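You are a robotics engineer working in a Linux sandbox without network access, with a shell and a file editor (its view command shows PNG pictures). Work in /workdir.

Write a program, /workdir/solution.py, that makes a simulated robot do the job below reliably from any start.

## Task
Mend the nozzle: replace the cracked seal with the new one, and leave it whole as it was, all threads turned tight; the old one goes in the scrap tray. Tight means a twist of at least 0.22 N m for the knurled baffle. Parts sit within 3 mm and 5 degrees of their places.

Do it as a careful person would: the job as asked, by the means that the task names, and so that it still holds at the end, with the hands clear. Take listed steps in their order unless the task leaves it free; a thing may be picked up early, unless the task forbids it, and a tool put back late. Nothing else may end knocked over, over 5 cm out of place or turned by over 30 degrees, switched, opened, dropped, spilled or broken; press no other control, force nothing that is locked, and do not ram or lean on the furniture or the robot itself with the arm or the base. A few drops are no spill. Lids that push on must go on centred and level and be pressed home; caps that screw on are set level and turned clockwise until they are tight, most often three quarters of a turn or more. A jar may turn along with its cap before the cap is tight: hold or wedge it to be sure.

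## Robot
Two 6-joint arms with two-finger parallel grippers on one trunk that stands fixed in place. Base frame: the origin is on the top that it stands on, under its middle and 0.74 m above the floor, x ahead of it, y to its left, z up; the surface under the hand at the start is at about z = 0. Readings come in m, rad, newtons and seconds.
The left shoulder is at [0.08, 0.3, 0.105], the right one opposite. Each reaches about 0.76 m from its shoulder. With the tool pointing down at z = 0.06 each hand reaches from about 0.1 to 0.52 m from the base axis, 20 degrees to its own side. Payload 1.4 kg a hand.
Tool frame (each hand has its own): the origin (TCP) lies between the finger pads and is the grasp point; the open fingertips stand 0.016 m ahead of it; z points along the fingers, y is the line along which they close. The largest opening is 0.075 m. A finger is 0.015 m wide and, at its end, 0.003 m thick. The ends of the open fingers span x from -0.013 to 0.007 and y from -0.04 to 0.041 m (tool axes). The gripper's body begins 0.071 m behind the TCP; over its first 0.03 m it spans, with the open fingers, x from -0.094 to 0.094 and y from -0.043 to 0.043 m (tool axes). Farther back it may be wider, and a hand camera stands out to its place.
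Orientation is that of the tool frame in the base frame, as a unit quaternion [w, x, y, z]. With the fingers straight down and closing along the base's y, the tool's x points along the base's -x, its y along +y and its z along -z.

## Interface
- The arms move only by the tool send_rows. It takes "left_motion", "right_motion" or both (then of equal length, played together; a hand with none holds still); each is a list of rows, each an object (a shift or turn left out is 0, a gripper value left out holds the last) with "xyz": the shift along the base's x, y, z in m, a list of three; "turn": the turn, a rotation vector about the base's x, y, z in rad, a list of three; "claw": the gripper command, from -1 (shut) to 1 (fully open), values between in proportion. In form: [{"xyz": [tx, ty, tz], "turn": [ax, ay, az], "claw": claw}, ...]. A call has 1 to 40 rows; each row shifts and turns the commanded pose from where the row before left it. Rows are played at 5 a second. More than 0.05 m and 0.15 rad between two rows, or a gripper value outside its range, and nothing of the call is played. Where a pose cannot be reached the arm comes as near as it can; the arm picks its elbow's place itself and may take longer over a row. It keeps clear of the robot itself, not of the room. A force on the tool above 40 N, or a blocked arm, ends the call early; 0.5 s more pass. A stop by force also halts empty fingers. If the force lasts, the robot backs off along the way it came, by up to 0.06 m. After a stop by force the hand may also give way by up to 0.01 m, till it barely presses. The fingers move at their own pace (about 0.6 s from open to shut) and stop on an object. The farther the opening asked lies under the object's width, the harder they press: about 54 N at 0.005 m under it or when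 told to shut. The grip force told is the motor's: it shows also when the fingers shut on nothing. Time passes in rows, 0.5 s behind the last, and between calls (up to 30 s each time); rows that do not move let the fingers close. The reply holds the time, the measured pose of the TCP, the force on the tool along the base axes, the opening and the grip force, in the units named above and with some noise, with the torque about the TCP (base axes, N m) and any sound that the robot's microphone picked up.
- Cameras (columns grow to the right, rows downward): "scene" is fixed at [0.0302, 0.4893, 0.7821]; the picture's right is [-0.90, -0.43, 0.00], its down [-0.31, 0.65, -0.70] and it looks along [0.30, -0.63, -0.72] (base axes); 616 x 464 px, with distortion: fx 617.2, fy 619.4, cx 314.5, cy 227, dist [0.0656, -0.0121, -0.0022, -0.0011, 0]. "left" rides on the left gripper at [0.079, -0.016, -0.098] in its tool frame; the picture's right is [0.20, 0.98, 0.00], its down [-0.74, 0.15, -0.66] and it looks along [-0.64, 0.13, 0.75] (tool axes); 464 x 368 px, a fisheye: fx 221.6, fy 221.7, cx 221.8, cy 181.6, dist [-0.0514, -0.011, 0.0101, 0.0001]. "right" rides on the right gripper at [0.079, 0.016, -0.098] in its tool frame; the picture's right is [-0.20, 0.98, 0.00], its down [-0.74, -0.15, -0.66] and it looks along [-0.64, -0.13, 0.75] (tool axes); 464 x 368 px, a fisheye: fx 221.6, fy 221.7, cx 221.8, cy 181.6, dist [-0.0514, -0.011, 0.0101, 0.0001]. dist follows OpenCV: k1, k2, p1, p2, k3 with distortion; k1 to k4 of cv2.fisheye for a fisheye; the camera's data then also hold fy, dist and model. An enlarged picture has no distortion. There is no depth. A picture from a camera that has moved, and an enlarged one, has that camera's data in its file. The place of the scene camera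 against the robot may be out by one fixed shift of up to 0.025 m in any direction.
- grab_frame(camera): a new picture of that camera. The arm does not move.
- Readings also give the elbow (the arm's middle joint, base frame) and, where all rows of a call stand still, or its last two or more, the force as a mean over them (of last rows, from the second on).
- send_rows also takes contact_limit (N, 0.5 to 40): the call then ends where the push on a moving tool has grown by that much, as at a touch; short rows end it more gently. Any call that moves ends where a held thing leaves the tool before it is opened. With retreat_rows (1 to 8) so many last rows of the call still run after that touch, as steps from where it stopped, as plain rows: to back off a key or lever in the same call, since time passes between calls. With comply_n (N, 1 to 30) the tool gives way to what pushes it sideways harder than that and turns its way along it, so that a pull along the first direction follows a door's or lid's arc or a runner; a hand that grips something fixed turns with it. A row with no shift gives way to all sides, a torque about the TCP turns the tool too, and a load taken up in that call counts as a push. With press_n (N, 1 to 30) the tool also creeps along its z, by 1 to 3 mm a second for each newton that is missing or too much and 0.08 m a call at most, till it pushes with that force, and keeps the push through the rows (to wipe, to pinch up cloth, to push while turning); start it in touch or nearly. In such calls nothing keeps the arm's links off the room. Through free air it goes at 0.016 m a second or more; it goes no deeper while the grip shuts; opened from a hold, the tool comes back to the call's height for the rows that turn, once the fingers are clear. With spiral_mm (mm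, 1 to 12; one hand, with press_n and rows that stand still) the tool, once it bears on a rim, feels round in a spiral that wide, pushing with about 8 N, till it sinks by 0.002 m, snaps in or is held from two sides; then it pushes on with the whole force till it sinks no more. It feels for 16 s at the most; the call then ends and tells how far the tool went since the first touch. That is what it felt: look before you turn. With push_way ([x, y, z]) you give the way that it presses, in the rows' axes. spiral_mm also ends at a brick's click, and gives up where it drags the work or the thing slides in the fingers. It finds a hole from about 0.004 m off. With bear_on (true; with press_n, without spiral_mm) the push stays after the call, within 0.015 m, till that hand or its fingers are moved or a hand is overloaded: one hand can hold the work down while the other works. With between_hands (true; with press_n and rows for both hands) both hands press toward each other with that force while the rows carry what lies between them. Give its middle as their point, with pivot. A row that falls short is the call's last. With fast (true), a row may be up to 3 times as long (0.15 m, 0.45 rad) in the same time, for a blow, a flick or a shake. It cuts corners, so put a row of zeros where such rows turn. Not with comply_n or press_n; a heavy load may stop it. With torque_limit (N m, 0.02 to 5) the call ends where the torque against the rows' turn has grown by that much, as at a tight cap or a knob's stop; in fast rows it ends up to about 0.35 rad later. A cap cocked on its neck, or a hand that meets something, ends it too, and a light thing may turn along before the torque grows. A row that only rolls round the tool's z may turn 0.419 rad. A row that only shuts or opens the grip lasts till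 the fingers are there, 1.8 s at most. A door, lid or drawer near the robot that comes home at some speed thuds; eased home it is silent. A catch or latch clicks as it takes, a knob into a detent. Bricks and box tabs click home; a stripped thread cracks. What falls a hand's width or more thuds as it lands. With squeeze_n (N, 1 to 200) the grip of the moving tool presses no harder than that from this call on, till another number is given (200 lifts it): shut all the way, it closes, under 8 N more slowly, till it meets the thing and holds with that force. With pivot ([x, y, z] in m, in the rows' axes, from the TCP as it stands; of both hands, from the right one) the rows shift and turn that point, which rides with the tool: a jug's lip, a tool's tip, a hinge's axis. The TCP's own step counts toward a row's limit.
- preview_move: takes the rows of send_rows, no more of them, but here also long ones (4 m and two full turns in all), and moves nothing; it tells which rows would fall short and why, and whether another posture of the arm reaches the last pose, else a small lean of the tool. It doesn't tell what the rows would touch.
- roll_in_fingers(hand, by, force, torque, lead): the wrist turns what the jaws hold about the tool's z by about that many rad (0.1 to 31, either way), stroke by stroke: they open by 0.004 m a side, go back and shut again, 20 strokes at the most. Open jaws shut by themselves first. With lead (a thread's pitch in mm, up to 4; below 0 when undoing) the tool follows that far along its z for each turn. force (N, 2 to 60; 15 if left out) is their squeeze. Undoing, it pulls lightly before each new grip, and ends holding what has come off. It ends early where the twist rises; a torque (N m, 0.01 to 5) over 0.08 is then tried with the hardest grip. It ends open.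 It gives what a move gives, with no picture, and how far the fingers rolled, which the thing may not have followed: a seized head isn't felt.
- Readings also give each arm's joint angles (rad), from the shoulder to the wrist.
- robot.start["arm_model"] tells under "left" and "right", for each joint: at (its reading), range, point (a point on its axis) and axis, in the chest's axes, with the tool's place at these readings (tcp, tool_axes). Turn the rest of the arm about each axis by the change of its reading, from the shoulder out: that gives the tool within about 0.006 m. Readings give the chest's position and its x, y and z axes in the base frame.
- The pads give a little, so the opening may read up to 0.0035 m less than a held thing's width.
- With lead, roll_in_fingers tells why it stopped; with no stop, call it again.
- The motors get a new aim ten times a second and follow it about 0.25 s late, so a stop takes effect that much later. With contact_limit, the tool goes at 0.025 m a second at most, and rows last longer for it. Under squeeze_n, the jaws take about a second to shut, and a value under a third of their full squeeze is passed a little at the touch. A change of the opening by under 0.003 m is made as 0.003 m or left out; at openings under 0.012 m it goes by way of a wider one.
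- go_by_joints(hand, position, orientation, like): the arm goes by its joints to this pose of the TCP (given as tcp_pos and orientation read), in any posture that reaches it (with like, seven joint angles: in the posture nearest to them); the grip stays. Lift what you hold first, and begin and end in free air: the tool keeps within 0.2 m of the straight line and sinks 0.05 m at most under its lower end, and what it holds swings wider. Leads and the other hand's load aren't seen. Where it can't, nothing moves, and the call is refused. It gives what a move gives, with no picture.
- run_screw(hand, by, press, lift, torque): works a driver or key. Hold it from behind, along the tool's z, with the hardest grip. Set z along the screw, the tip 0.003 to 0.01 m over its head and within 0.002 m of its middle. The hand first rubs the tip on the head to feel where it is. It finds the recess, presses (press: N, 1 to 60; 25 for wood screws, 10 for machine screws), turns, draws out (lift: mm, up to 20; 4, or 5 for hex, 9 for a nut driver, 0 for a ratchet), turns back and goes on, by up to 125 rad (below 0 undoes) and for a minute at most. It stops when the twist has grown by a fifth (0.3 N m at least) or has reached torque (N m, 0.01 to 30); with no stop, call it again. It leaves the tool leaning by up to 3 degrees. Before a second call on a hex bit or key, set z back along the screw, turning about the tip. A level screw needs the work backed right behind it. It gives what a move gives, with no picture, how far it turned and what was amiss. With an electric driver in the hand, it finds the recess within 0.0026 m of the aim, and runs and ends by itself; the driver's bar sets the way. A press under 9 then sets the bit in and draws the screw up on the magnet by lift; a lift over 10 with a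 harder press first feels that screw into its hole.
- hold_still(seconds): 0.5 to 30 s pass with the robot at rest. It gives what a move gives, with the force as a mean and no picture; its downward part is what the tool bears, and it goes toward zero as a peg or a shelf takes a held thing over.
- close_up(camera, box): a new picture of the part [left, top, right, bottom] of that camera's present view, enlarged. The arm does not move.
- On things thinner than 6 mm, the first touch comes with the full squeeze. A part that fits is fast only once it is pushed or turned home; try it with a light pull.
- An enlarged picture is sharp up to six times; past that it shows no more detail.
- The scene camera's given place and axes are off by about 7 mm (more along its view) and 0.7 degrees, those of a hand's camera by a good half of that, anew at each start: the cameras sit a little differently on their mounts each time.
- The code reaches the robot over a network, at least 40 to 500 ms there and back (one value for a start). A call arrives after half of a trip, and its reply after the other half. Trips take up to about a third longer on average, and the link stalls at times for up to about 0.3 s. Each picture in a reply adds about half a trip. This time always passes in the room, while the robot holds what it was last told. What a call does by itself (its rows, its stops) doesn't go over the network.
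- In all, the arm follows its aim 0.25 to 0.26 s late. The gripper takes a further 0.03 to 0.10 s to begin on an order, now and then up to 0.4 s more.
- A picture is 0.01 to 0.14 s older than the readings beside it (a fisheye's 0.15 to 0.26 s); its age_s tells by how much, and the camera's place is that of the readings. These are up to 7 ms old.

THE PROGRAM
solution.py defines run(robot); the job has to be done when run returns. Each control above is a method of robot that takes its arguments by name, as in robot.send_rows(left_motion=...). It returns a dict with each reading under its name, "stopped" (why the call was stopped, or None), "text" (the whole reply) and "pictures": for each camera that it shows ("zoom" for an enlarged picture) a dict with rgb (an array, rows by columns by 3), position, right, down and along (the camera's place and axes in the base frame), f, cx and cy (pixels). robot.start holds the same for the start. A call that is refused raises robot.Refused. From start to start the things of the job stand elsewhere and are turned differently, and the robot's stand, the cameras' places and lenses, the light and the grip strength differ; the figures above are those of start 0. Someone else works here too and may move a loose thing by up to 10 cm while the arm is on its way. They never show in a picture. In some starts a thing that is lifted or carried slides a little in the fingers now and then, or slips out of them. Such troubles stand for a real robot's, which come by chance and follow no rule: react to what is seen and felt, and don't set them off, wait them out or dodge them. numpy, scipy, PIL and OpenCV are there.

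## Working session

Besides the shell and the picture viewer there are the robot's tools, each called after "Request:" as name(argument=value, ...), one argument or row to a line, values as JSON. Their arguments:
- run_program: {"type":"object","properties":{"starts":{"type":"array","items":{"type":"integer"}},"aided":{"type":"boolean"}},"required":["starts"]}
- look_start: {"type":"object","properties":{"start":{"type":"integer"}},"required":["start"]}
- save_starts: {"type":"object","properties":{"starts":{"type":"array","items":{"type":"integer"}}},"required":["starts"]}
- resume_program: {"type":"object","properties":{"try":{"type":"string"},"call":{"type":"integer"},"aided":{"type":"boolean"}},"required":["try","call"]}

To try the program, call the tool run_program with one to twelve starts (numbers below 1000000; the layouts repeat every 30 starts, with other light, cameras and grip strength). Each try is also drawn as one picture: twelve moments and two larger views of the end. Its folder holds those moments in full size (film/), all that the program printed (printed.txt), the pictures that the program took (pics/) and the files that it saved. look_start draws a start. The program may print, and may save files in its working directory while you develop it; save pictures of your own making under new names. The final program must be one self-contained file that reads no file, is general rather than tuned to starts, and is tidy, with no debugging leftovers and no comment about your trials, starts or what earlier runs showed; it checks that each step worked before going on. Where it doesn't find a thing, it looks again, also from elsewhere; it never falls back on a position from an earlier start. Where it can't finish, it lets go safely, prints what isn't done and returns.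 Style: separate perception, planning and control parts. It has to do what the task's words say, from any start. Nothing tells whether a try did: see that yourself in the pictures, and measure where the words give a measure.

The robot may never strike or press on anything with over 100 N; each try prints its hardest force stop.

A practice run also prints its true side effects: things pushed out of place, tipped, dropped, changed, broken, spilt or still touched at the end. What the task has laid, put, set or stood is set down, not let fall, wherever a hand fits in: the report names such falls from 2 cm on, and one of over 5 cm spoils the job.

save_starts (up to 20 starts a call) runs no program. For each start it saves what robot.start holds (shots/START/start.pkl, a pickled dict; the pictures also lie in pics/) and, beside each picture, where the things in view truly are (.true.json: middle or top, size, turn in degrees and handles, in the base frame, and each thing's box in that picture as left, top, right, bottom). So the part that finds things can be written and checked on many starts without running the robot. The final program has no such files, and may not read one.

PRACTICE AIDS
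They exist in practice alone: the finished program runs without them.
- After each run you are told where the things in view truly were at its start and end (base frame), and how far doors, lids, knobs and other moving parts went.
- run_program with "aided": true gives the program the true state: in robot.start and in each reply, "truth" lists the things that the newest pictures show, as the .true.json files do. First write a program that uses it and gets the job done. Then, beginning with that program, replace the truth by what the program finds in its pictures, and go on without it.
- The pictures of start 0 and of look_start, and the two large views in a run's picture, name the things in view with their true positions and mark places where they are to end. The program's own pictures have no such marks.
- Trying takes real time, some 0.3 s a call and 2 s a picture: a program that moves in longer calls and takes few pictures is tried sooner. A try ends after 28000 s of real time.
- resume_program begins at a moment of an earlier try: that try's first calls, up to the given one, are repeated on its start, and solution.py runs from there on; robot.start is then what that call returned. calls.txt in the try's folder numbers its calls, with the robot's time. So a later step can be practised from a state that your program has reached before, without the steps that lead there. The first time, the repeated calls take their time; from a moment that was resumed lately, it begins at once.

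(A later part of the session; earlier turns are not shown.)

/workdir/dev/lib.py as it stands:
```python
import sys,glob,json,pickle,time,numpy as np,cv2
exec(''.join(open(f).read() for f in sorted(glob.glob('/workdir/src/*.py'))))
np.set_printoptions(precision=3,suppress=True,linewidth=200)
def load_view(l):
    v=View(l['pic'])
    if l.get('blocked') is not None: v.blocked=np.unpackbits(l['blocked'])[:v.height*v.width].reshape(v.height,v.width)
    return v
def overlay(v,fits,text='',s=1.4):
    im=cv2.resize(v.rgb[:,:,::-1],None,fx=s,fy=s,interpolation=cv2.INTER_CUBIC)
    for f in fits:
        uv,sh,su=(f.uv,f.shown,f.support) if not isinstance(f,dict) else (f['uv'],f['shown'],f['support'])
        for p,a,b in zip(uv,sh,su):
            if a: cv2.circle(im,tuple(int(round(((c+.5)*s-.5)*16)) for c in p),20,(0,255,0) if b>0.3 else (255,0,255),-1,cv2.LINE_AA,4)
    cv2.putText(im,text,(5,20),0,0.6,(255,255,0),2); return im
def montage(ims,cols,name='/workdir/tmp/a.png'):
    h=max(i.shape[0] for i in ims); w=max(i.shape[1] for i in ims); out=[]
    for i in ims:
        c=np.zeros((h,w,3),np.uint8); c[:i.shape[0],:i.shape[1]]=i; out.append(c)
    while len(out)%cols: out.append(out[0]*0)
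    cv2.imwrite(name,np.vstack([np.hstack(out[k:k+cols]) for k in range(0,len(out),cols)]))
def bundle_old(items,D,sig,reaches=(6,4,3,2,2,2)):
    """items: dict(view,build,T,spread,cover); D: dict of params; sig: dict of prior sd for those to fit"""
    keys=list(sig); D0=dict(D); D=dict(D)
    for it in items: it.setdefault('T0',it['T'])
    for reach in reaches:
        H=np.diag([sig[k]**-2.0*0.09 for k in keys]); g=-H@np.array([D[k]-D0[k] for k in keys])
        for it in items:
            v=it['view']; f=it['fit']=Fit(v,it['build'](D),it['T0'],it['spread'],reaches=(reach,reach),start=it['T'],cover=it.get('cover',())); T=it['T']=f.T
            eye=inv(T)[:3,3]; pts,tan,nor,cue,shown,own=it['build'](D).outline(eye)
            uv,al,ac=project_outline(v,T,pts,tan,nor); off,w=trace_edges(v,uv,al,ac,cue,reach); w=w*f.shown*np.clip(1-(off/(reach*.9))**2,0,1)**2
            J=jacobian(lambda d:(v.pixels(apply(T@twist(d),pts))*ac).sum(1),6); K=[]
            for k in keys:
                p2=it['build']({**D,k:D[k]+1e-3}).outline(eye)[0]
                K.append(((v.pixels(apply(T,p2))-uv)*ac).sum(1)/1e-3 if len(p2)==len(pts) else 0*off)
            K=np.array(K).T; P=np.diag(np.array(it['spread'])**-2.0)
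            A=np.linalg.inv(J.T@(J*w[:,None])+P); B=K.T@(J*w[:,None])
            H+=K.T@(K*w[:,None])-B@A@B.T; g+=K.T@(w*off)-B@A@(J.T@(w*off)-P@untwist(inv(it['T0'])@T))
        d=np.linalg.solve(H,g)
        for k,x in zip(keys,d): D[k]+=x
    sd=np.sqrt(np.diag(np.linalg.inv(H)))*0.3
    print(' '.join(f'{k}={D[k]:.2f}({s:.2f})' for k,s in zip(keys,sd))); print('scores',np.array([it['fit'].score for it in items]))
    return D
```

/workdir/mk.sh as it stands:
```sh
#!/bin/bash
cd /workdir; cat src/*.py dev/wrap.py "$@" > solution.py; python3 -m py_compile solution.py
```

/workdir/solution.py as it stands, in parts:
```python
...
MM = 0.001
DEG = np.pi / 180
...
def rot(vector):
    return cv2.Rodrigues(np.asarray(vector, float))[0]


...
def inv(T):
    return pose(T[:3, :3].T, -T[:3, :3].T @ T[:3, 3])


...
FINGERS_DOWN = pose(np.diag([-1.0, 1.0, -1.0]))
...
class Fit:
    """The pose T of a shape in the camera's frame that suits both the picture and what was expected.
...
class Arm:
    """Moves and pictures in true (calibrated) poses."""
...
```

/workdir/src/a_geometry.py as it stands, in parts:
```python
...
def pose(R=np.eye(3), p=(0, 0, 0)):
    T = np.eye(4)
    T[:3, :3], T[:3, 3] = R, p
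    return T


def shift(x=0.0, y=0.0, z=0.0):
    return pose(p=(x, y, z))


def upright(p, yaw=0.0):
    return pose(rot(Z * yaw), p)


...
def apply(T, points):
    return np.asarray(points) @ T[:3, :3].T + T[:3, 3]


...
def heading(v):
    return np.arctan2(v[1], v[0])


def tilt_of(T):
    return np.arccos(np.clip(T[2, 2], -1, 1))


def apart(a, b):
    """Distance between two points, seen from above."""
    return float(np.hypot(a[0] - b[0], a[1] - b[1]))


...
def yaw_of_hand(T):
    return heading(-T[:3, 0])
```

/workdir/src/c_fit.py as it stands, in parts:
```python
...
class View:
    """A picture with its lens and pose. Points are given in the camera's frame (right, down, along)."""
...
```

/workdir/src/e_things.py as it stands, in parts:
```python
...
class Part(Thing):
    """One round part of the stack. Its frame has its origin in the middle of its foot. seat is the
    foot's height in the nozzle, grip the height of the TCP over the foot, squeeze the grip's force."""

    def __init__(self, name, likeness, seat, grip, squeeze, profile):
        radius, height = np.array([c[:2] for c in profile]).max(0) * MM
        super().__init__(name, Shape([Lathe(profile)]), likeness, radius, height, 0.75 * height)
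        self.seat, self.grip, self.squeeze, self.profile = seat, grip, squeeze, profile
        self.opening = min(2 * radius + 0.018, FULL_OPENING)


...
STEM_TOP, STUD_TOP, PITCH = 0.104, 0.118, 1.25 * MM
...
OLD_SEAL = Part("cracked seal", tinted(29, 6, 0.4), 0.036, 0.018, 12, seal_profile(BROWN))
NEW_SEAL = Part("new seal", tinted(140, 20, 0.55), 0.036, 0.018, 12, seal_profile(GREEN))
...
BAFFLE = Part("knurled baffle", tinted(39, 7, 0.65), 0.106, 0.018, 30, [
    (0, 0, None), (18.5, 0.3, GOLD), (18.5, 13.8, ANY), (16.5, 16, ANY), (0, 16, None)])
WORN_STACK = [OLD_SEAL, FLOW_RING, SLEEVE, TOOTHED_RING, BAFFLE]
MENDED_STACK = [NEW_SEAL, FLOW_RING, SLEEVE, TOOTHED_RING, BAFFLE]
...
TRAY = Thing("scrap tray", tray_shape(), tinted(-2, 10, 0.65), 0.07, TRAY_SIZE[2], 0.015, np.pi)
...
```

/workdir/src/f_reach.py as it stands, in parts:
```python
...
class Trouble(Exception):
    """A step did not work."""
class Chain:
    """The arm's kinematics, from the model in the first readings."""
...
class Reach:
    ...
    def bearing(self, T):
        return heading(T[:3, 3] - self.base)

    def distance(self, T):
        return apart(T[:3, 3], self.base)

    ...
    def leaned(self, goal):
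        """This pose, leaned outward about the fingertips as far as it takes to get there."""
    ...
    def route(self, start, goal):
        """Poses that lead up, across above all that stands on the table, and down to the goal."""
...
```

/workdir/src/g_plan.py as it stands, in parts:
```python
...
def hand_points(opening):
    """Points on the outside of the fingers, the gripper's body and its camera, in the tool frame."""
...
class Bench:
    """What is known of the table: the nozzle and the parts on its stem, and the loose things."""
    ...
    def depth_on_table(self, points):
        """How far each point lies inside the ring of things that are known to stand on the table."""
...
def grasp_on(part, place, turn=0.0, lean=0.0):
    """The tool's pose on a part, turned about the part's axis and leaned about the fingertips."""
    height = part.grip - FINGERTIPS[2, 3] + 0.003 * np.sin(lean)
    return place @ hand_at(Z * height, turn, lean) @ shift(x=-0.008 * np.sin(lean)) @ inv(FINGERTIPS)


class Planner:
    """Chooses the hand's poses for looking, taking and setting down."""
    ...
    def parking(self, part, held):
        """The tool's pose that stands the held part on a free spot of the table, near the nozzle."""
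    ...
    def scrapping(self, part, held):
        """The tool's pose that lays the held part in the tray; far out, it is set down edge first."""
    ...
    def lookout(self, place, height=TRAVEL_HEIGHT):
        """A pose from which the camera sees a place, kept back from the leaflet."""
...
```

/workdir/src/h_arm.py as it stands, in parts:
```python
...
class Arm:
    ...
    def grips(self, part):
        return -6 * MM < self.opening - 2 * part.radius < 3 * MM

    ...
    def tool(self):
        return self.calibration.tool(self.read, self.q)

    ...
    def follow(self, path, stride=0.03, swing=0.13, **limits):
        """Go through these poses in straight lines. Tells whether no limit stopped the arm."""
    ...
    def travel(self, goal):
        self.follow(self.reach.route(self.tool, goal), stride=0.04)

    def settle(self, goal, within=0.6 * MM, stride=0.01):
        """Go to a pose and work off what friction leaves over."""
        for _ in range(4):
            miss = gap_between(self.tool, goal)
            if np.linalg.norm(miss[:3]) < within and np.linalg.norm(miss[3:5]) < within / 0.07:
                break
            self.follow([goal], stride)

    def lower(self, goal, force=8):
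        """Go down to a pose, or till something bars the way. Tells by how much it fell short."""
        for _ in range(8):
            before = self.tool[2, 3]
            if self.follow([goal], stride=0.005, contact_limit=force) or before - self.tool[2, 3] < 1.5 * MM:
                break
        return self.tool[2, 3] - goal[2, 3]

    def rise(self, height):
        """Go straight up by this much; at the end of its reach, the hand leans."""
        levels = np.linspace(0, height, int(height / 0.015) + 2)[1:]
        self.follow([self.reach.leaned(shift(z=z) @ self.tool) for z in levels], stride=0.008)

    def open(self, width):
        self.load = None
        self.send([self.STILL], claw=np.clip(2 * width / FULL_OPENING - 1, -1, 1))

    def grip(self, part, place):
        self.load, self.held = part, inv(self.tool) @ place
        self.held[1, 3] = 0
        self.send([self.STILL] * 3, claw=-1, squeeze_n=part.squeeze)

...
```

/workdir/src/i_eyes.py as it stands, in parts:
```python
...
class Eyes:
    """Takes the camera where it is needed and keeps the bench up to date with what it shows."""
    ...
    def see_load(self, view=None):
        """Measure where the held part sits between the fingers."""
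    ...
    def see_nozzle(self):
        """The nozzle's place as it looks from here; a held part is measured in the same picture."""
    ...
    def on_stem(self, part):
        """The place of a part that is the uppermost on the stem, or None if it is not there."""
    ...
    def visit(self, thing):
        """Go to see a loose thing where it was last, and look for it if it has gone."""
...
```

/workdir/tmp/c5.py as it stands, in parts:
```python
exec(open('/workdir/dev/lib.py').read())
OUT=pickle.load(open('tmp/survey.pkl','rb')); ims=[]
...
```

```bash
cd /workdir; cat > src/j_job.py <<'E'
# ======================================================================================
# Control, part 3: the job
# ======================================================================================

TRIES = 8
LOOKING_HEIGHT = 0.15
SEATED = 2 * MM
TIGHT = 0.35


class Job:
    """Takes the nozzle apart, scraps the cracked seal and builds the nozzle up with the new one."""

    def __init__(self, robot):
        self.arm = Arm(robot, "right")
        self.reach = self.arm.reach
        self.bench = Bench([self.arm.chain.base, Chain(robot.start, "left").base])
        self.planner = Planner(self.reach, self.bench)
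        self.eyes = Eyes(self.arm, self.bench, self.planner)
        self.steps = [("find the things", self.eyes.survey, None),
                      ("bring the new seal within easy reach", self.bring_near, NEW_SEAL),
                      *((f"take off the {part.name}", self.put_aside, part) for part in WORN_STACK[:0:-1]),
                      ("put the cracked seal in the scrap tray", self.scrap, OLD_SEAL),
                      *((f"put on the {part.name}", self.put_on, part) for part in MENDED_STACK),
                      ("turn the baffle tight", self.tighten, BAFFLE)]

    def run(self):
        """Work through the steps; one that does not work is begun again from what is seen then."""
        while self.steps:
            name, step, part = self.steps[0]
            for attempt in range(TRIES):
                try:
                    step(part) if part else step()
                    break
                except Trouble as trouble:
                    print(f"Trying again to {name}: {trouble}.")
                    self.recover(part)
            else:
                raise Trouble(f"no way was found to {name}")
            self.steps.pop(0)

    def recover(self, part):
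        """Get clear, and note where a part that has left the fingers may have gone."""
        arm, bench = self.arm, self.bench
        if part and not arm.load:
            arm.open(part.opening)
            if part not in bench.stack and part not in bench.places and apart(arm.tool[:3, 3], bench.nozzle[:3, 3]) < 0.03:
                bench.stack.append(part)
        arm.rise(max(LOOKING_HEIGHT - arm.tool[2, 3], 0.002))

    # ---- the steps

    def bring_near(self, part):
        if self.arm.load or tilt_of(self.planner.grasp(part) @ FINGERS_DOWN) > 4 * DEG:
            self.put_aside(part)

    def put_aside(self, part):
        self.take(part)
        self.set_down(part, self.planner.parking(part, self.arm.held))

    def scrap(self, part):
        if not self.arm.load:
            self.eyes.visit(TRAY)
        self.take(part)
        self.set_down(part, self.planner.scrapping(part, self.arm.held))

    def put_on(self, part):
        if part not in self.bench.stack or not self.is_seated(part):
            self.take(part)
            if tilt_of(FINGERS_DOWN @ self.arm.held) > 7 * DEG:
                self.put_aside(part)
                self.take(part)
            self.slide_on(part)
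            if not self.is_seated(part):
                raise Trouble(f"the {part.name} is not on its seat")

    def tighten(self, part):
        arm = self.arm
        self.reach_for(part)
        for _ in range(4):
            arm.note(arm.robot.roll_in_fingers(hand=arm.side, by=31, force=15, lead=PITCH / MM, torque=TIGHT))
            show(arm, "tighten")
            if "twist" in arm.reply["text"] or "torque" in (arm.stopped or ""):
                break
        arm.open(part.opening)
        arm.rise(0.03)

    # ---- work at the nozzle

    def on_axis(self, nozzle, height):
        """A place on the stem's axis that faces away from the shoulder."""
        return nozzle @ upright(Z * height, self.reach.bearing(nozzle) - heading(nozzle[:3, 0]))

    def look_at_stem(self, part):
        """The nozzle's place and how high the part's foot stands on it, or None if it is not there."""
        self.arm.travel(self.reach.leaned(self.on_axis(self.bench.nozzle, LOOKING_HEIGHT) @ FINGERS_DOWN))
        nozzle, place = self.eyes.on_stem(part)
        if place is None:
            self.bench.stack.remove(part)
            raise Trouble(f"the {part.name} is not on the stem")
        return nozzle, (inv(nozzle) @ place)[2, 3]

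    def is_seated(self, part):
        _, foot = self.look_at_stem(part)
        return foot < part.seat + part.thread + SEATED

    def reach_for(self, part):
        """Bring the open fingers down round the uppermost part on the stem."""
        arm = self.arm
        arm.open(part.opening)
        nozzle, foot = self.look_at_stem(part)
        foot = max(foot, part.seat)
        arm.follow([self.reach.leaned(grasp_on(part, self.on_axis(nozzle, foot + part.height + 0.004)))], stride=0.015)
        place = self.on_axis(self.eyes.see_nozzle(), foot)
        if arm.lower(grasp_on(part, place)) > 4 * MM:
            raise Trouble(f"the fingers do not get round the {part.name}")
        arm.settle(grasp_on(part, place))
        return place

    def take_off(self, part):
        arm = self.arm
        place = self.reach_for(part)
        if part.thread:
            self.unscrew(part, place)
        else:
            arm.grip(part, place)
        self.bench.stack.remove(part)
        arm.rise(STUD_TOP + 0.008 - (arm.tool @ arm.held)[2, 3])

    def unscrew(self, part, place):
        arm = self.arm
        held = inv(arm.tool) @ place
        for _ in range(4):
            arm.note(arm.robot.roll_in_fingers(hand=arm.side, by=-31, force=30, lead=-PITCH / MM))
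            show(arm, "unscrew")
            if arm.grips(part):
                arm.grip(part, arm.tool @ held)
                return
        raise Trouble(f"the {part.name} does not come off")

    def over_stem(self, nozzle, foot):
        """The tool's pose that has the held part on the stem's axis, turned as it was if that can be."""
        place = self.on_axis(nozzle, foot)
        roll = yaw_of_hand(inv(self.arm.held))
        return self.reach.leaned(place @ upright((0, 0, 0), -roll if abs(roll) > 65 * DEG else 0) @ inv(self.arm.held))

    def slide_on(self, part):
        """Thread the held part on to the stem, lower it to its seat and let go."""
        arm = self.arm
        mouth = STUD_TOP if part.thread else STEM_TOP
        arm.travel(self.over_stem(self.bench.nozzle, STUD_TOP + 0.008))
        nozzle = self.eyes.see_nozzle()
        arm.settle(self.over_stem(nozzle, mouth + 0.005))
        nozzle = self.eyes.see_nozzle()
        arm.settle(self.over_stem(nozzle, mouth + 0.003))
        bottom = part.seat + part.thread
        for foot in (max(mouth - 0.01, bottom), bottom):
            short = arm.lower(self.over_stem(nozzle, foot - 1.5 * MM))
            show(arm, "lower", nozzle[:3, 3])
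            if short > 1.5 * MM + SEATED:
                raise Trouble(f"the {part.name} catches on the stem")
        arm.open(part.opening)
        self.bench.stack.append(part)
        arm.rise(LOOKING_HEIGHT - arm.tool[2, 3])

    # ---- work on the table

    def take(self, part):
        """Get a part into the fingers, from wherever it is, and measure how it sits there."""
        if not self.arm.load:
            self.take_off(part) if part in self.bench.stack else self.pick_up(part)
        self.eyes.see_load()

    def pick_up(self, part):
        arm, bench = self.arm, self.bench
        arm.open(part.opening)
        if part not in bench.places:
            self.eyes.visit(part)
        arm.travel(self.reach.leaned(shift(z=0.07) @ self.planner.grasp(part)))
        for height in (part.height + 0.008, 0):
            if not self.eyes.see(part, bench.places[part]):
                del bench.places[part]
                raise Trouble(f"the {part.name} is no longer where it was")
            grasp = self.planner.grasp(part)
            if height:
                arm.follow([self.reach.leaned(shift(z=height) @ grasp)], stride=0.015)
        arm.settle(self.reach.leaned(shift(z=part.height + 0.003) @ grasp), within=1.5 * MM)
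        if arm.lower(grasp) > 4 * MM:
            raise Trouble(f"the fingers do not get round the {part.name}")
        arm.settle(grasp, within=1 * MM)
        arm.grip(part, bench.places.pop(part))
        arm.rise(0.04)

    def set_down(self, part, goal):
        """Lower the held part till it stands where this pose of the tool puts it, and let go."""
        arm = self.arm
        arm.travel(self.reach.leaned(shift(z=0.05) @ goal))
        arm.follow([self.reach.leaned(shift(z=0.035) @ goal)])
        if arm.lower(shift(z=-1.5 * MM) @ goal) > 8 * MM:
            raise Trouble(f"something is in the way of the {part.name}")
        place = upright([*(arm.tool @ arm.held)[:2, 3], max((goal @ arm.held)[2, 3], 0)], heading((arm.tool @ arm.held)[:3, 0]))
        arm.open(part.opening)
        self.bench.places[part] = place
        arm.rise(0.05)
        if not self.eyes.see(part, place):
            del self.bench.places[part]
            raise Trouble(f"the {part.name} is not where it was set down")


def run(robot):
    job = Job(robot)
    try:
        job.run()
        print("The nozzle is mended.")
    except (Trouble, robot.Refused) as trouble:
        print(f"Stopped: {trouble}. Not done: {'; '.join(name for name, _, _ in job.steps)}.")
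E
python3 - <<'E'
p='/workdir/src/'
s=open(p+'e_things.py').read()
s=s.replace('''    foot's height in the nozzle, grip the height of the TCP over the foot, squeeze the grip's force."""

    def __init__(self, name, likeness, seat, grip, squeeze, profile):''','''    foot's height in the nozzle, grip the height of the TCP over the foot, squeeze the grip's force
    and thread the last bit of the way to its seat, which it goes by being screwed."""

    def __init__(self, name, likeness, seat, grip, squeeze, profile, thread=0.0):''')
s=s.replace("self.seat, self.grip, self.squeeze, self.profile = seat, grip, squeeze, profile","self.seat, self.grip, self.squeeze, self.profile, self.thread = seat, grip, squeeze, profile, thread")
s=s.replace("(0, 16, None)])","(0, 16, None)], thread=0.005)")
open(p+'e_things.py','w').write(s)
E
cat > dev/wrap.py <<'E'


# ---------------------------------------------------------------- development only
import pickle, time, traceback, sys
np.set_printoptions(precision=2,suppress=True,linewidth=200)
FITS=[]; LOG=open('dev.txt','w'); TRUTH={}; CLOCK=[0,0]; JOB=[]
def note(*a):
    LOG.write(f"[{CLOCK[0]:3d} {CLOCK[1]:6.1f}] "+' '.join(str(x) for x in a)+'\n'); LOG.flush()
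def dump(): pickle.dump(FITS,open('log.pkl','wb'))
def extra(r): return [l for l in r['text'].split('\n') if l and not l.startswith(('left_','right_','chest','time_s','right joints','left joints','truth'))]
def show(a,tag='',ref=None):
    T=a.tool; p=T[:3,3] if ref is None else T[:3,3]-ref
    note(f"{tag:10s} p{(p*1000).round(1)} tilt{(T[:2,2]/DEG).round(1)} yaw {yaw_of_hand(T)/DEG:.1f} f{a.force} tq{a.torque} gap {a.opening*1000:.1f} gf {a.reply[a.side+'_grasp_force']}",*[e[:400] for e in extra(a.reply)])
def true_of(name):
    t=TRUTH.get(name)
    return t and f"true{(np.array([*t['centre'][:2],t['foot_top_z'][0]])*1000).round()} yaw {t['yaw']} tilt {t['tilt']}"
def brief(T): return f"{(T[:3,3]*1000).round(1)} tilt{(T[:2,2]/DEG).round(1)} yaw {heading(T[:3,0])/DEG:.0f}"
class Spy:
    def __init__(s,r): s.r=r; s.start=r.start; s.Refused=r.Refused
    def __getattr__(s,k):
        f=getattr(s.r,k)
        def g(**kw):
            r=f(**kw); CLOCK[0]+=1; CLOCK[1]=r.get('time_s',CLOCK[1])
            if k in('grab_frame','close_up'):
                TRUTH.update({t['name']:t for t in r.get('truth') or [] if 'centre' in t})
            elif r['stopped']: note('   stop',k,{a:b for a,b in kw.items() if 'motion' not in a},r['stopped'][:90],'z',r['right_tcp_pos'][2],'f',r['right_force'],'gap',r['right_finger_gap'])
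            return r
        return g
def spy(cls,name,after):
    f=getattr(cls,name)
    def g(self,*a,**k):
        r=f(self,*a,**k); after(self,r,*a,**k); return r
    setattr(cls,name,g)
def announce(cls,name):
    f=getattr(cls,name)
    def g(self,*a,**k):
        note('==',name,*[x.name for x in a if isinstance(x,Thing)])
        try: return f(self,*a,**k)
        except Trouble as e: note('!!',name,e); raise
    setattr(cls,name,g)
def on_look(a,v,*x,**k):
    v.entry=dict(tag=sys._getframe(2).f_code.co_name+'/'+sys._getframe(3).f_code.co_name,call=CLOCK[0],pic={**v.lens,'rgb':cv2.imencode('.png',v.rgb)[1]},blocked=np.packbits(v.blocked),cam=v.pose,tool=a.tool,gap=a.opening,read=a.read,q=a.q,held=a.held if a.load else None,load=a.load and a.load.name,fits=[],truth=dict(TRUTH),n=len(FITS))
    FITS.append(v.entry)
spy(Arm,'look',on_look)
_init=Fit.__init__
def init(self,view,shape,*a,**k): _init(self,view,shape,*a,**k); self.view=view; self.shape=shape
Fit.__init__=init
_best=best_of
def best_of(fits,enough):
    b=_best(fits,enough)
    if b is not None and sys._getframe(2).f_code.co_name!='<genexpr>' and hasattr(b.view,'entry'):
        name=next((t.name for t in WORN_STACK+[NEW_SEAL,TRAY] if t.shape is b.shape),'nozzle' if b.shape.lathes else 'fingers')
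        b.view.entry['fits'].append(dict(uv=b.uv,shown=b.shown,support=b.support,place=b.place,score=b.score,name=name))
        note(f"   fit #{b.view.entry['n']} {name} {b.score:.2f}",brief(b.place),true_of(name) or '')
    return b
for n in ('put_aside','scrap','put_on','tighten','take_off','pick_up','set_down','slide_on','recover','unscrew'): announce(Job,n)
for n in ('find','visit'): announce(Eyes,n)
spy(Arm,'grip',lambda a,r,*x:show(a,'grip'))
spy(Arm,'lower',lambda a,r,*x,**k:show(a,f'short {r*1000:.1f}'))
spy(Eyes,'see_load',lambda e,r,*x:note('   held',brief(FINGERS_DOWN@e.arm.held)))
spy(Eyes,'survey',lambda e,r:note('   dq',e.calibration.state[:6]/DEG,'nozzle',brief(e.bench.nozzle),true_of('flow ring'),'leaflet',e.bench.leaflet is not None and brief(e.bench.leaflet),true_of('leaflet')))
_jinit=Job.__init__
def jinit(self,r): _jinit(self,r); JOB.append(self)
Job.__init__=jinit
_run=run
def after_job(job): pass
def run(robot):
    t=time.process_time()
    try: _run(Spy(robot)); after_job(JOB[0])
    except Exception: print(traceback.format_exc()[-900:])
    finally: dump(); print(f'calls {CLOCK[0]} pics {len(FITS)} sim {CLOCK[1]:.0f} cpu {time.process_time()-t:.0f}')
E
python3 - <<'E'
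s=open('/workdir/dev/lib.py').read()
s=s.replace('''    v=View(l['pic'])
''','''    pic=dict(l['pic'])
    if pic['rgb'].ndim<3: pic['rgb']=cv2.imdecode(pic['rgb'],1)
    v=View(pic)
    if 'cam' in l: v.pose=l['cam']
''')
s=s[:s.index('def bundle_old')]
open('/workdir/dev/lib.py','w').write(s)
E
cat > dev/pics.py <<'E'
# usage: pics.py RUN cols idx...
exec(open('/workdir/dev/lib.py').read())
L=pickle.load(open(glob.glob(f'/workdir/runs/{sys.argv[1]}/log.pkl')[0],'rb')); ims=[]
for i in [int(a) for a in sys.argv[3:]] or range(len(L)):
    v=load_view(L[i]); ims.append(overlay(v,L[i]['fits'],f"{i} "+' '.join(f"{f['name'][:9]} {f['score']:.2f}" for f in L[i]['fits']),s=1.0))
montage(ims,int(sys.argv[2]))
E
./mk.sh; cat > tmp/q2.py <<'E'
exec(open('/workdir/dev/lib.py').read())
import os
# offline planning check on all layouts
for n in sorted(int(d) for d in os.listdir('shots')):
    st=pickle.load(open(f'shots/{n}/start.pkl','rb')); T={}
    for f in glob.glob(f'shots/{n}/pics/*.true.json'):
        d=json.load(open(f)); d=d if isinstance(d,list) else d.get('things',d)
        T.update({t['name']:t for t in d if 'centre' in t})
    class R: start=st
    j=Job(R); b=j.bench; P=j.planner; pl=lambda k:upright([*T[k]['centre'][:2],0],T[k]['yaw']*DEG)
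    if not all(k in T for k in('new seal','scrap tray','leaflet','knurled baffle')): print(n,'missing',set(('new seal','scrap tray','leaflet','knurled baffle'))-set(T)); continue
    b.nozzle=pl('knurled baffle'); L=pl('leaflet')@pose(rot(Z*np.pi/2))@shift(-.091); b.leaflet=L; b.places[TRAY]=pl('scrap tray'); s=pl('new seal'); b.places[NEW_SEAL]=upright(s[:3,3],j.reach.bearing(s))
    t=time.time(); out=f'{n} '
    try:
        g=P.grasp(NEW_SEAL); out+=f'seal r {j.reach.distance(g):.2f} lean {tilt_of(g@FINGERS_DOWN)/DEG:.0f} roll {P.roll(g)/DEG:.0f} room {b.gap(apply(g,hand_points(.063)),NEW_SEAL).min()*1e3:.0f} |'
        j.reach.route(P.lookout(s),g)
        todo=WORN_STACK[:0:-1]
        if tilt_of(g@FINGERS_DOWN)>4*DEG: todo=[NEW_SEAL]+todo; hs=inv(g)@b.places.pop(NEW_SEAL)
        for p in todo:
            held=hs if p is NEW_SEAL else inv(grasp_on(p,np.eye(4))); G=P.parking(p,held); at=G@held; out+=f' ({j.reach.distance(at):.2f},{j.reach.bearing(at)/DEG:.0f},d{apart(at[:3,3],b.nozzle[:3,3]):.2f},r{P.roll(G)/DEG:.0f},in{b.depth_on_table(at[:3,3]):.2f})'; b.places[p]=at
        G=P.scrapping(OLD_SEAL,inv(grasp_on(OLD_SEAL,np.eye(4)))); out+=f' | tray r {j.reach.distance(G):.2f} lean {tilt_of(G@FINGERS_DOWN)/DEG:.0f} roll {P.roll(G)/DEG:.0f}'
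        for p in MENDED_STACK: g=P.grasp(p); out+=f' {tilt_of(g@FINGERS_DOWN)/DEG:.0f}/{P.roll(g)/DEG:.0f}'; del b.places[p]
    except Trouble as e: out+=' TROUBLE '+str(e)
    print(out,f'{time.time()-t:.1f}s')
E
python3 tmp/q2.py
```

```text
0 seal r 0.46 lean 5 roll 0 room 32 | (0.26,66,d0.11,r0,in0.14) (0.36,70,d0.14,r0,in0.16) (0.18,53,d0.14,r0,in0.14) (0.19,83,d0.20,r30,in0.06) (0.37,83,d0.22,r0,in0.08) | tray r 0.22 lean 5 roll 1 0/0 0/0 0/30 0/0 0/0 0.4s
1 seal r 0.20 lean 0 roll 60 room 22 | (0.31,58,d0.13,r0,in0.20) (0.24,6,d0.15,r0,in0.11) (0.19,60,d0.16,r0,in0.13) (0.29,73,d0.20,r0,in0.12) | tray r 0.43 lean 0 roll 45 0/60 0/0 0/0 0/0 0/0 0.3s
2 seal r 0.49 lean 0 roll 90 room 23 | (0.26,66,d0.11,r0,in0.14) (0.34,72,d0.14,r0,in0.14) (0.17,51,d0.15,r0,in0.14) (0.19,83,d0.20,r30,in0.06) | tray r 0.23 lean 0 roll 1 0/90 0/30 0/0 0/0 0/0 0.5s
3 seal r 0.43 lean 0 roll 0 room 29 | (0.22,13,d0.13,r0,in0.13) (0.31,59,d0.14,r0,in0.17) (0.18,53,d0.15,r0,in0.14) (0.28,-2,d0.18,r0,in0.07) | tray r 0.43 lean 0 roll 45 0/0 0/0 0/0 0/0 0/0 0.4s
5 seal r 0.47 lean 5 roll 15 room 21 | (0.33,30,d0.12,r0,in0.11) (0.19,72,d0.11,r0,in0.10) (0.36,63,d0.14,r0,in0.20) (0.29,15,d0.15,r0,in0.10) (0.33,77,d0.17,r0,in0.11) | tray r 0.18 lean 0 roll 17 0/0 0/0 0/0 0/0 0/0 0.5s
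6 seal r 0.35 lean 0 roll 0 room 38 | (0.26,66,d0.11,r0,in0.14) (0.18,53,d0.14,r0,in0.14) (0.19,83,d0.20,r30,in0.06) (0.33,21,d0.15,r60,in0.07) | tray r 0.23 lean 0 roll 1 0/0 0/60 0/30 0/0 0/0 0.2s
7 seal r 0.42 lean 0 roll 15 room 18 | (0.21,59,d0.11,r0,in0.14) (0.30,69,d0.14,r0,in0.14) (0.36,81,d0.24,r0,in0.10) (0.37,61,d0.14,r0,in0.10) | tray r 0.23 lean 0 roll 14 0/15 0/0 0/0 0/0 0/0 0.2s
8 seal r 0.30 lean 10 roll 15 room 11 | (0.24,79,d0.12,r0,in0.08) (0.37,75,d0.15,r0,in0.13) (0.37,40,d0.12,r30,in0.07) (0.26,24,d0.15,r30,in0.07) (0.17,78,d0.15,r30,in0.07) | tray r 0.18 lean 0 roll 2 0/0 0/30 0/30 0/30 0/0 0.3s
9 seal r 0.24 lean 0 roll 0 room 18 | (0.36,63,d0.14,r0,in0.20) (0.33,75,d0.16,r0,in0.12) (0.37,40,d0.13,r30,in0.07) (0.32,29,d0.11,r60,in0.06) | tray r 0.18 lean 0 roll 17 0/0 0/60 0/30 0/0 0/0 0.3s
10 seal r 0.52 lean 20 roll 30 room 19 | (0.26,66,d0.11,r0,in0.14) (0.36,70,d0.14,r0,in0.16) (0.18,53,d0.14,r0,in0.14) (0.19,83,d0.20,r30,in0.06) (0.38,83,d0.22,r0,in0.08) | tray r 0.22 lean 0 roll 1 0/0 0/0 0/30 0/0 0/0 0.9s
11 seal r 0.42 lean 0 roll 0 room 35 | (0.26,66,d0.11,r0,in0.14) (0.38,27,d0.13,r0,in0.10) (0.17,51,d0.15,r0,in0.14) (0.34,72,d0.14,r0,in0.14) | tray r 0.23 lean 0 roll 1 0/0 0/0 0/0 0/0 0/0 0.3s
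12 seal r 0.45 lean 0 roll 15 room 26 | (0.26,66,d0.11,r0,in0.14) (0.38,27,d0.13,r0,in0.10) (0.35,72,d0.15,r0,in0.14) (0.17,51,d0.15,r0,in0.14) | tray r 0.23 lean 0 roll 1 0/15 0/0 0/0 0/0 0/0 0.4s
13 seal r 0.41 lean 0 roll 0 room 38 | (0.25,76,d0.11,r0,in0.10) (0.36,78,d0.15,r0,in0.11) (0.37,40,d0.12,r30,in0.06) (0.17,78,d0.15,r30,in0.07) | tray r 0.18 lean 0 roll 2 0/0 0/30 0/30 0/0 0/0 0.3s
14 seal r 0.31 lean 10 roll 45 room 11 | (0.18,32,d0.12,r0,in0.19) (0.31,57,d0.13,r0,in0.20) (0.24,6,d0.15,r0,in0.11) (0.19,60,d0.16,r0,in0.13) (0.29,73,d0.20,r0,in0.12) | tray r 0.43 lean 0 roll 45 0/45 0/0 0/0 0/0 0/0 0.4s
15 seal r 0.34 lean 0 roll 0 room 20 | (0.22,13,d0.13,r0,in0.13) (0.26,62,d0.15,r0,in0.16) (0.28,-5,d0.19,r0,in0.06) (0.17,51,d0.15,r0,in0.14) | tray r 0.43 lean 0 roll 45 0/0 0/0 0/0 0/0 0/0 0.4s
16 seal r 0.42 lean 0 roll 0 room 45 | (0.25,76,d0.11,r0,in0.10) (0.35,80,d0.16,r0,in0.10) (0.37,40,d0.12,r30,in0.08) (0.29,24,d0.15,r30,in0.08) | tray r 0.17 lean 0 roll 2 0/0 0/30 0/30 0/0 0/0 0.4s
17 seal r 0.35 lean 0 roll 0 room 46 | (0.21,16,d0.12,r0,in0.15) (0.31,59,d0.14,r0,in0.18) (0.18,53,d0.15,r0,in0.14) (0.28,3,d0.16,r0,in0.09) | tray r 0.43 lean 0 roll 45 0/0 0/0 0/0 0/0 0/0 0.3s
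18 seal r 0.25 lean 0 roll 0 room 38 | (0.21,16,d0.12,r0,in0.15) (0.34,58,d0.14,r0,in0.20) (0.28,0,d0.17,r0,in0.08) (0.17,51,d0.15,r0,in0.14) | tray r 0.43 lean 0 roll 45 0/0 0/0 0/0 0/0 0/0 0.3s
19 seal r 0.38 lean 0 roll 30 room 17 | (0.19,72,d0.11,r0,in0.10) (0.31,23,d0.13,r0,in0.12) (0.36,63,d0.14,r0,in0.20) (0.33,77,d0.17,r0,in0.11) | tray r 0.18 lean 0 roll 17 0/30 0/0 0/0 0/0 0/0 0.3s
20 seal r 0.40 lean 0 roll 0 room 72 | (0.21,59,d0.11,r0,in0.14) (0.37,25,d0.12,r0,in0.10) (0.31,69,d0.15,r0,in0.14) (0.33,11,d0.16,r0,in0.11) | tray r 0.23 lean 0 roll 14 0/0 0/0 0/0 0/0 0/0 0.3s
21 seal r 0.30 lean 0 roll 0 room 42 | (0.18,70,d0.11,r0,in0.10) (0.35,35,d0.14,r0,in0.10) (0.34,54,d0.15,r0,in0.12) (0.31,21,d0.12,r30,in0.08) | tray r 0.20 lean 0 roll 31 0/0 0/30 0/0 0/0 0/0 0.3s
22 seal r 0.28 lean 0 roll 0 room 33 | (0.38,27,d0.13,r0,in0.10) (0.18,53,d0.14,r0,in0.14) (0.38,72,d0.16,r0,in0.16) (0.35,14,d0.19,r0,in0.08) | tray r 0.22 lean 0 roll 1 0/0 0/0 0/0 0/0 0/0 0.3s
23 seal r 0.33 lean 0 roll 0 room 23 | (0.19,72,d0.11,r0,in0.10) (0.27,13,d0.16,r0,in0.08) (0.35,80,d0.20,r0,in0.10) (0.34,32,d0.12,r30,in0.08) | tray r 0.18 lean 0 roll 17 0/0 0/30 0/0 0/0 0/0 0.4s
24 seal r 0.40 lean 5 roll 15 room 12 | (0.22,13,d0.13,r0,in0.13) (0.31,58,d0.13,r0,in0.20) (0.19,55,d0.15,r0,in0.14) (0.28,-5,d0.19,r0,in0.06) (0.27,72,d0.19,r0,in0.12) | tray r 0.43 lean 0 roll 45 0/0 0/0 0/0 0/0 0/0 0.3s
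25 seal r 0.27 lean 0 roll 45 room 19 | (0.31,58,d0.13,r0,in0.20) (0.19,55,d0.15,r0,in0.14) (0.18,11,d0.15,r0,in0.13) (0.27,72,d0.19,r0,in0.12) | tray r 0.43 lean 0 roll 45 0/45 0/0 0/0 0/0 0/0 0.4s
26 seal r 0.44 lean 0 roll 0 room 46 | (0.19,72,d0.11,r0,in0.10) (0.33,30,d0.12,r0,in0.12) (0.36,63,d0.14,r0,in0.20) (0.29,15,d0.15,r0,in0.09) | tray r 0.18 lean 0 roll 17 0/0 0/0 0/0 0/0 0/0 0.5s
27 seal r 0.40 lean 0 roll 0 room 87 | (0.18,53,d0.11,r0,in0.14) (0.36,50,d0.14,r0,in0.16) (0.26,66,d0.15,r0,in0.14) (0.35,74,d0.24,r0,in0.13) | tray r 0.25 lean 0 roll 25 0/0 0/0 0/0 0/0 0/0 0.3s
28 seal r 0.16 lean 0 roll 105 room 14 | (0.22,74,d0.11,r0,in0.10) (0.36,64,d0.14,r0,in0.05) (0.35,80,d0.20,r0,in0.10) (0.29,75,d0.13,r30,in0.11) | tray r 0.18 lean 0 roll 17 0/105 0/30 0/0 0/0 0/0 0.4s
29 seal r 0.40 lean 0 roll 0 room 26 | (0.19,72,d0.11,r0,in0.10) (0.36,64,d0.14,r0,in0.19) (0.32,25,d0.13,r0,in0.09) (0.37,38,d0.13,r30,in0.08) | tray r 0.18 lean 0 roll 17 0/0 0/30 0/0 0/0 0/0 0.4s
```

Request:
run_program(
  starts=[0,3,10,28],
  aided=true,
)

```text
start 0: the program ran to its end; ended at 253 s after 37 calls; force stops 0; side effects: none; picture: runs/013_start0/film.png
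truly, at the start (base frame, m): new seal middle [0.266, 0.113, 0.006], turned -42.0 degrees; flow ring middle [0.28, -0.065, 0.054], turned -90.0 degrees; pattern sleeve middle [0.28, -0.065, 0.078], turned -90.0 degrees; toothed ring middle [0.28, -0.065, 0.1], turned -90.0 degrees; knurled baffle middle [0.28, -0.065, 0.114], turned -90.0 degrees; cracked seal middle [0.28, -0.065, 0.042], turned -90.0 degrees; scrap tray top [0.285, -0.305, 0.004], turned -90.0 degrees; scrap tray middle [0.285, -0.305, 0.015], turned -90.0 degrees; leaflet middle [0.526, -0.042, 0.133], turned -109.0 degrees
truly, at the end (base frame, m): new seal middle [0.266, 0.113, 0.006], turned -42.0 degrees; flow ring middle [0.28, -0.065, 0.055], turned -90.0 degrees; pattern sleeve middle [0.28, -0.065, 0.078], turned -90.0 degrees; toothed ring middle [0.28, -0.065, 0.1], turned -90.0 degrees; knurled baffle middle [0.28, -0.065, 0.115], turned -78.0 degrees; cracked seal middle [0.28, -0.065, 0.042], turned -90.0 degrees; scrap tray top [0.285, -0.305, 0.004], turned -90.0 degrees; leaflet middle [0.526, -0.042, 0.133], turned -109.0 degrees; scrap tray middle [0.285, -0.305, 0.015], turned -90.0 degrees
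Trying again to take off the knurled baffle: the knurled baffle cannot be made out between the fingers.
Stopped: the knurled baffle is not between the fingers. Not done: take off the knurled baffle; take off the toothed ring; take off the pattern sleeve; take off the flow ring; put the cracked seal in the scrap tray; put on the new seal; put on the flow ring; put on the pattern sleeve; put on the toothed ring; put on the knurled baffle; turn the baffle tight.
calls 37 pics 15 sim 253 cpu 6

start 3: the program ran to its end; ended at 2406 s after 154 calls; force stops 0; side effects: none; picture: runs/013_start3/film.png
truly, at the start (base frame, m): new seal middle [0.161, 0.118, 0.006], turned 2.0 degrees; flow ring middle [0.315, -0.131, 0.054], turned -45.0 degrees; pattern sleeve middle [0.315, -0.131, 0.078], turned -45.0 degrees; toothed ring middle [0.315, -0.131, 0.1], turned -45.0 degrees; knurled baffle middle [0.315, -0.131, 0.114], turned -45.0 degrees; cracked seal middle [0.315, -0.131, 0.042], turned -45.0 degrees; scrap tray top [0.488, -0.297, 0.004], turned -45.0 degrees; scrap tray middle [0.488, -0.297, 0.015], turned -45.0 degrees; leaflet middle [0.476, -0.007, 0.133], turned -43.0 degrees
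truly, at the end (base frame, m): new seal middle [0.161, 0.118, 0.006], turned 2.0 degrees; flow ring middle [0.315, -0.131, 0.054], turned -45.0 degrees; pattern sleeve middle [0.315, -0.131, 0.078], turned -45.0 degrees; toothed ring middle [0.314, -0.131, 0.1], turned -45.0 degrees; knurled baffle middle [0.315, -0.131, 0.119], turned -123.0 degrees; cracked seal middle [0.315, -0.131, 0.041], turned -45.0 degrees; scrap tray top [0.488, -0.297, 0.004], turned -45.0 degrees; leaflet middle [0.476, -0.007, 0.133], turned -43.0 degrees; scrap tray middle [0.488, -0.297, 0.015], turned -45.0 degrees
Trying again to take off the knurled baffle: the knurled baffle does not come off.
Trying again to take off the knurled baffle: the knurled baffle does not come off.
Trying again to take off the knurled baffle: the knurled baffle does not come off.
Trying again to take off the knurled baffle: the knurled baffle does not come off.
Trying again to take off the knurled baffle: the knurled baffle does not come off.
Trying again to take off the knurled baffle: the knurled baffle does not come off.
Trying again to take off the knurled baffle: the knurled baffle does not come off.
Trying again to take off the knurled baffle: the knurled baffle does not come off.
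Stopped: no way was found to take off the knurled baffle. Not done: take off the knurled baffle; take off the toothed ring; take off the pattern sleeve; take off the flow ring; put the cracked seal in the scrap tray; put on the new seal; put on the flow ring; put on the pattern sleeve; put on the toothed ring; put on the knurled baffle; turn the baffle tight.
calls 154 pics 33 sim 2406 cpu 24

start 10: the program ran to its end; ended at 966 s after 119 calls; force stops 0; side effects: nz baffle is still touched; picture: runs/013_start10/film.png
truly, at the start (base frame, m): new seal middle [0.325, 0.156, 0.006], turned -56.0 degrees; flow ring middle [0.28, -0.065, 0.054], turned -90.0 degrees; pattern sleeve middle [0.28, -0.065, 0.078], turned -90.0 degrees; toothed ring middle [0.28, -0.065, 0.1], turned -90.0 degrees; knurled baffle middle [0.28, -0.065, 0.114], turned -90.0 degrees; cracked seal middle [0.28, -0.065, 0.042], turned -90.0 degrees; scrap tray top [0.285, -0.305, 0.004], turned -90.0 degrees; scrap tray middle [0.285, -0.305, 0.015], turned -90.0 degrees; leaflet middle [0.534, -0.071, 0.133], turned -97.0 degrees
truly, at the end (base frame, m): new seal middle [0.165, -0.017, 0.006], turned 15.0 degrees; flow ring middle [0.28, -0.065, 0.054], turned -90.0 degrees; pattern sleeve middle [0.28, -0.065, 0.078], turned -87.0 degrees; toothed ring middle [0.28, -0.064, 0.1], turned 2.0 degrees; knurled baffle middle [0.276, -0.068, 0.152], turned 2.0 degrees; scrap tray top [0.285, -0.305, 0.004], turned -90.0 degrees; leaflet middle [0.534, -0.071, 0.133], turned -97.0 degrees; scrap tray middle [0.285, -0.305, 0.015], turned -90.0 degrees
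Trying again to take off the knurled baffle: the knurled baffle is not between the fingers.
Trying again to take off the knurled baffle: the knurled baffle does not come off.
Trying again to take off the knurled baffle: the knurled baffle is not between the fingers.
Trying again to take off the knurled baffle: the knurled baffle cannot be made out between the fingers.
Trying again to take off the knurled baffle: the knurled baffle cannot be made out between the fingers.
Trying again to take off the knurled baffle: the knurled baffle cannot be made out between the fingers.
Trying again to take off the knurled baffle: the knurled baffle cannot be made out between the fingers.
Trying again to take off the knurled baffle: the knurled baffle cannot be made out between the fingers.
Stopped: no way was found to take off the knurled baffle. Not done: take off the knurled baffle; take off the toothed ring; take off the pattern sleeve; take off the flow ring; put the cracked seal in the scrap tray; put on the new seal; put on the flow ring; put on the pattern sleeve; put on the toothed ring; put on the knurled baffle; turn the baffle tight.
calls 119 pics 30 sim 966 cpu 14

start 28: the program ran to its end; ended at 229 s after 37 calls; force stops 0; side effects: none; picture: runs/013_start28/film.png
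truly, at the start (base frame, m): new seal middle [0.148, -0.171, 0.006], turned 47.0 degrees; flow ring middle [0.23, -0.115, 0.054], turned -90.0 degrees; pattern sleeve middle [0.23, -0.115, 0.078], turned -90.0 degrees; toothed ring middle [0.23, -0.115, 0.1], turned -90.0 degrees; knurled baffle middle [0.23, -0.115, 0.114], turned -90.0 degrees; cracked seal middle [0.23, -0.115, 0.042], turned -90.0 degrees; scrap tray top [0.235, -0.355, 0.004], turned -90.0 degrees; leaflet middle [0.437, -0.238, 0.133], turned -81.0 degrees; scrap tray middle [0.235, -0.355, 0.015], turned -90.0 degrees
truly, at the end (base frame, m): new seal middle [0.148, -0.171, 0.006], turned 47.0 degrees; flow ring middle [0.23, -0.114, 0.055], turned -91.0 degrees; pattern sleeve middle [0.229, -0.114, 0.078], turned -93.0 degrees; toothed ring middle [0.229, -0.114, 0.1], turned 32.0 degrees; knurled baffle middle [0.23, -0.115, 0.116], turned 110.0 degrees; cracked seal middle [0.23, -0.115, 0.042], turned -91.0 degrees; scrap tray top [0.235, -0.355, 0.004], turned -90.0 degrees; leaflet middle [0.437, -0.238, 0.133], turned -81.0 degrees; scrap tray middle [0.235, -0.355, 0.015], turned -90.0 degrees
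Trying again to take off the knurled baffle: the knurled baffle cannot be made out between the fingers.
Stopped: the knurled baffle is not between the fingers. Not done: take off the knurled baffle; take off the toothed ring; take off the pattern sleeve; take off the flow ring; put the cracked seal in the scrap tray; put on the new seal; put on the flow ring; put on the pattern sleeve; put on the toothed ring; put on the knurled baffle; turn the baffle tight.
calls 37 pics 15 sim 229 cpu 7
```

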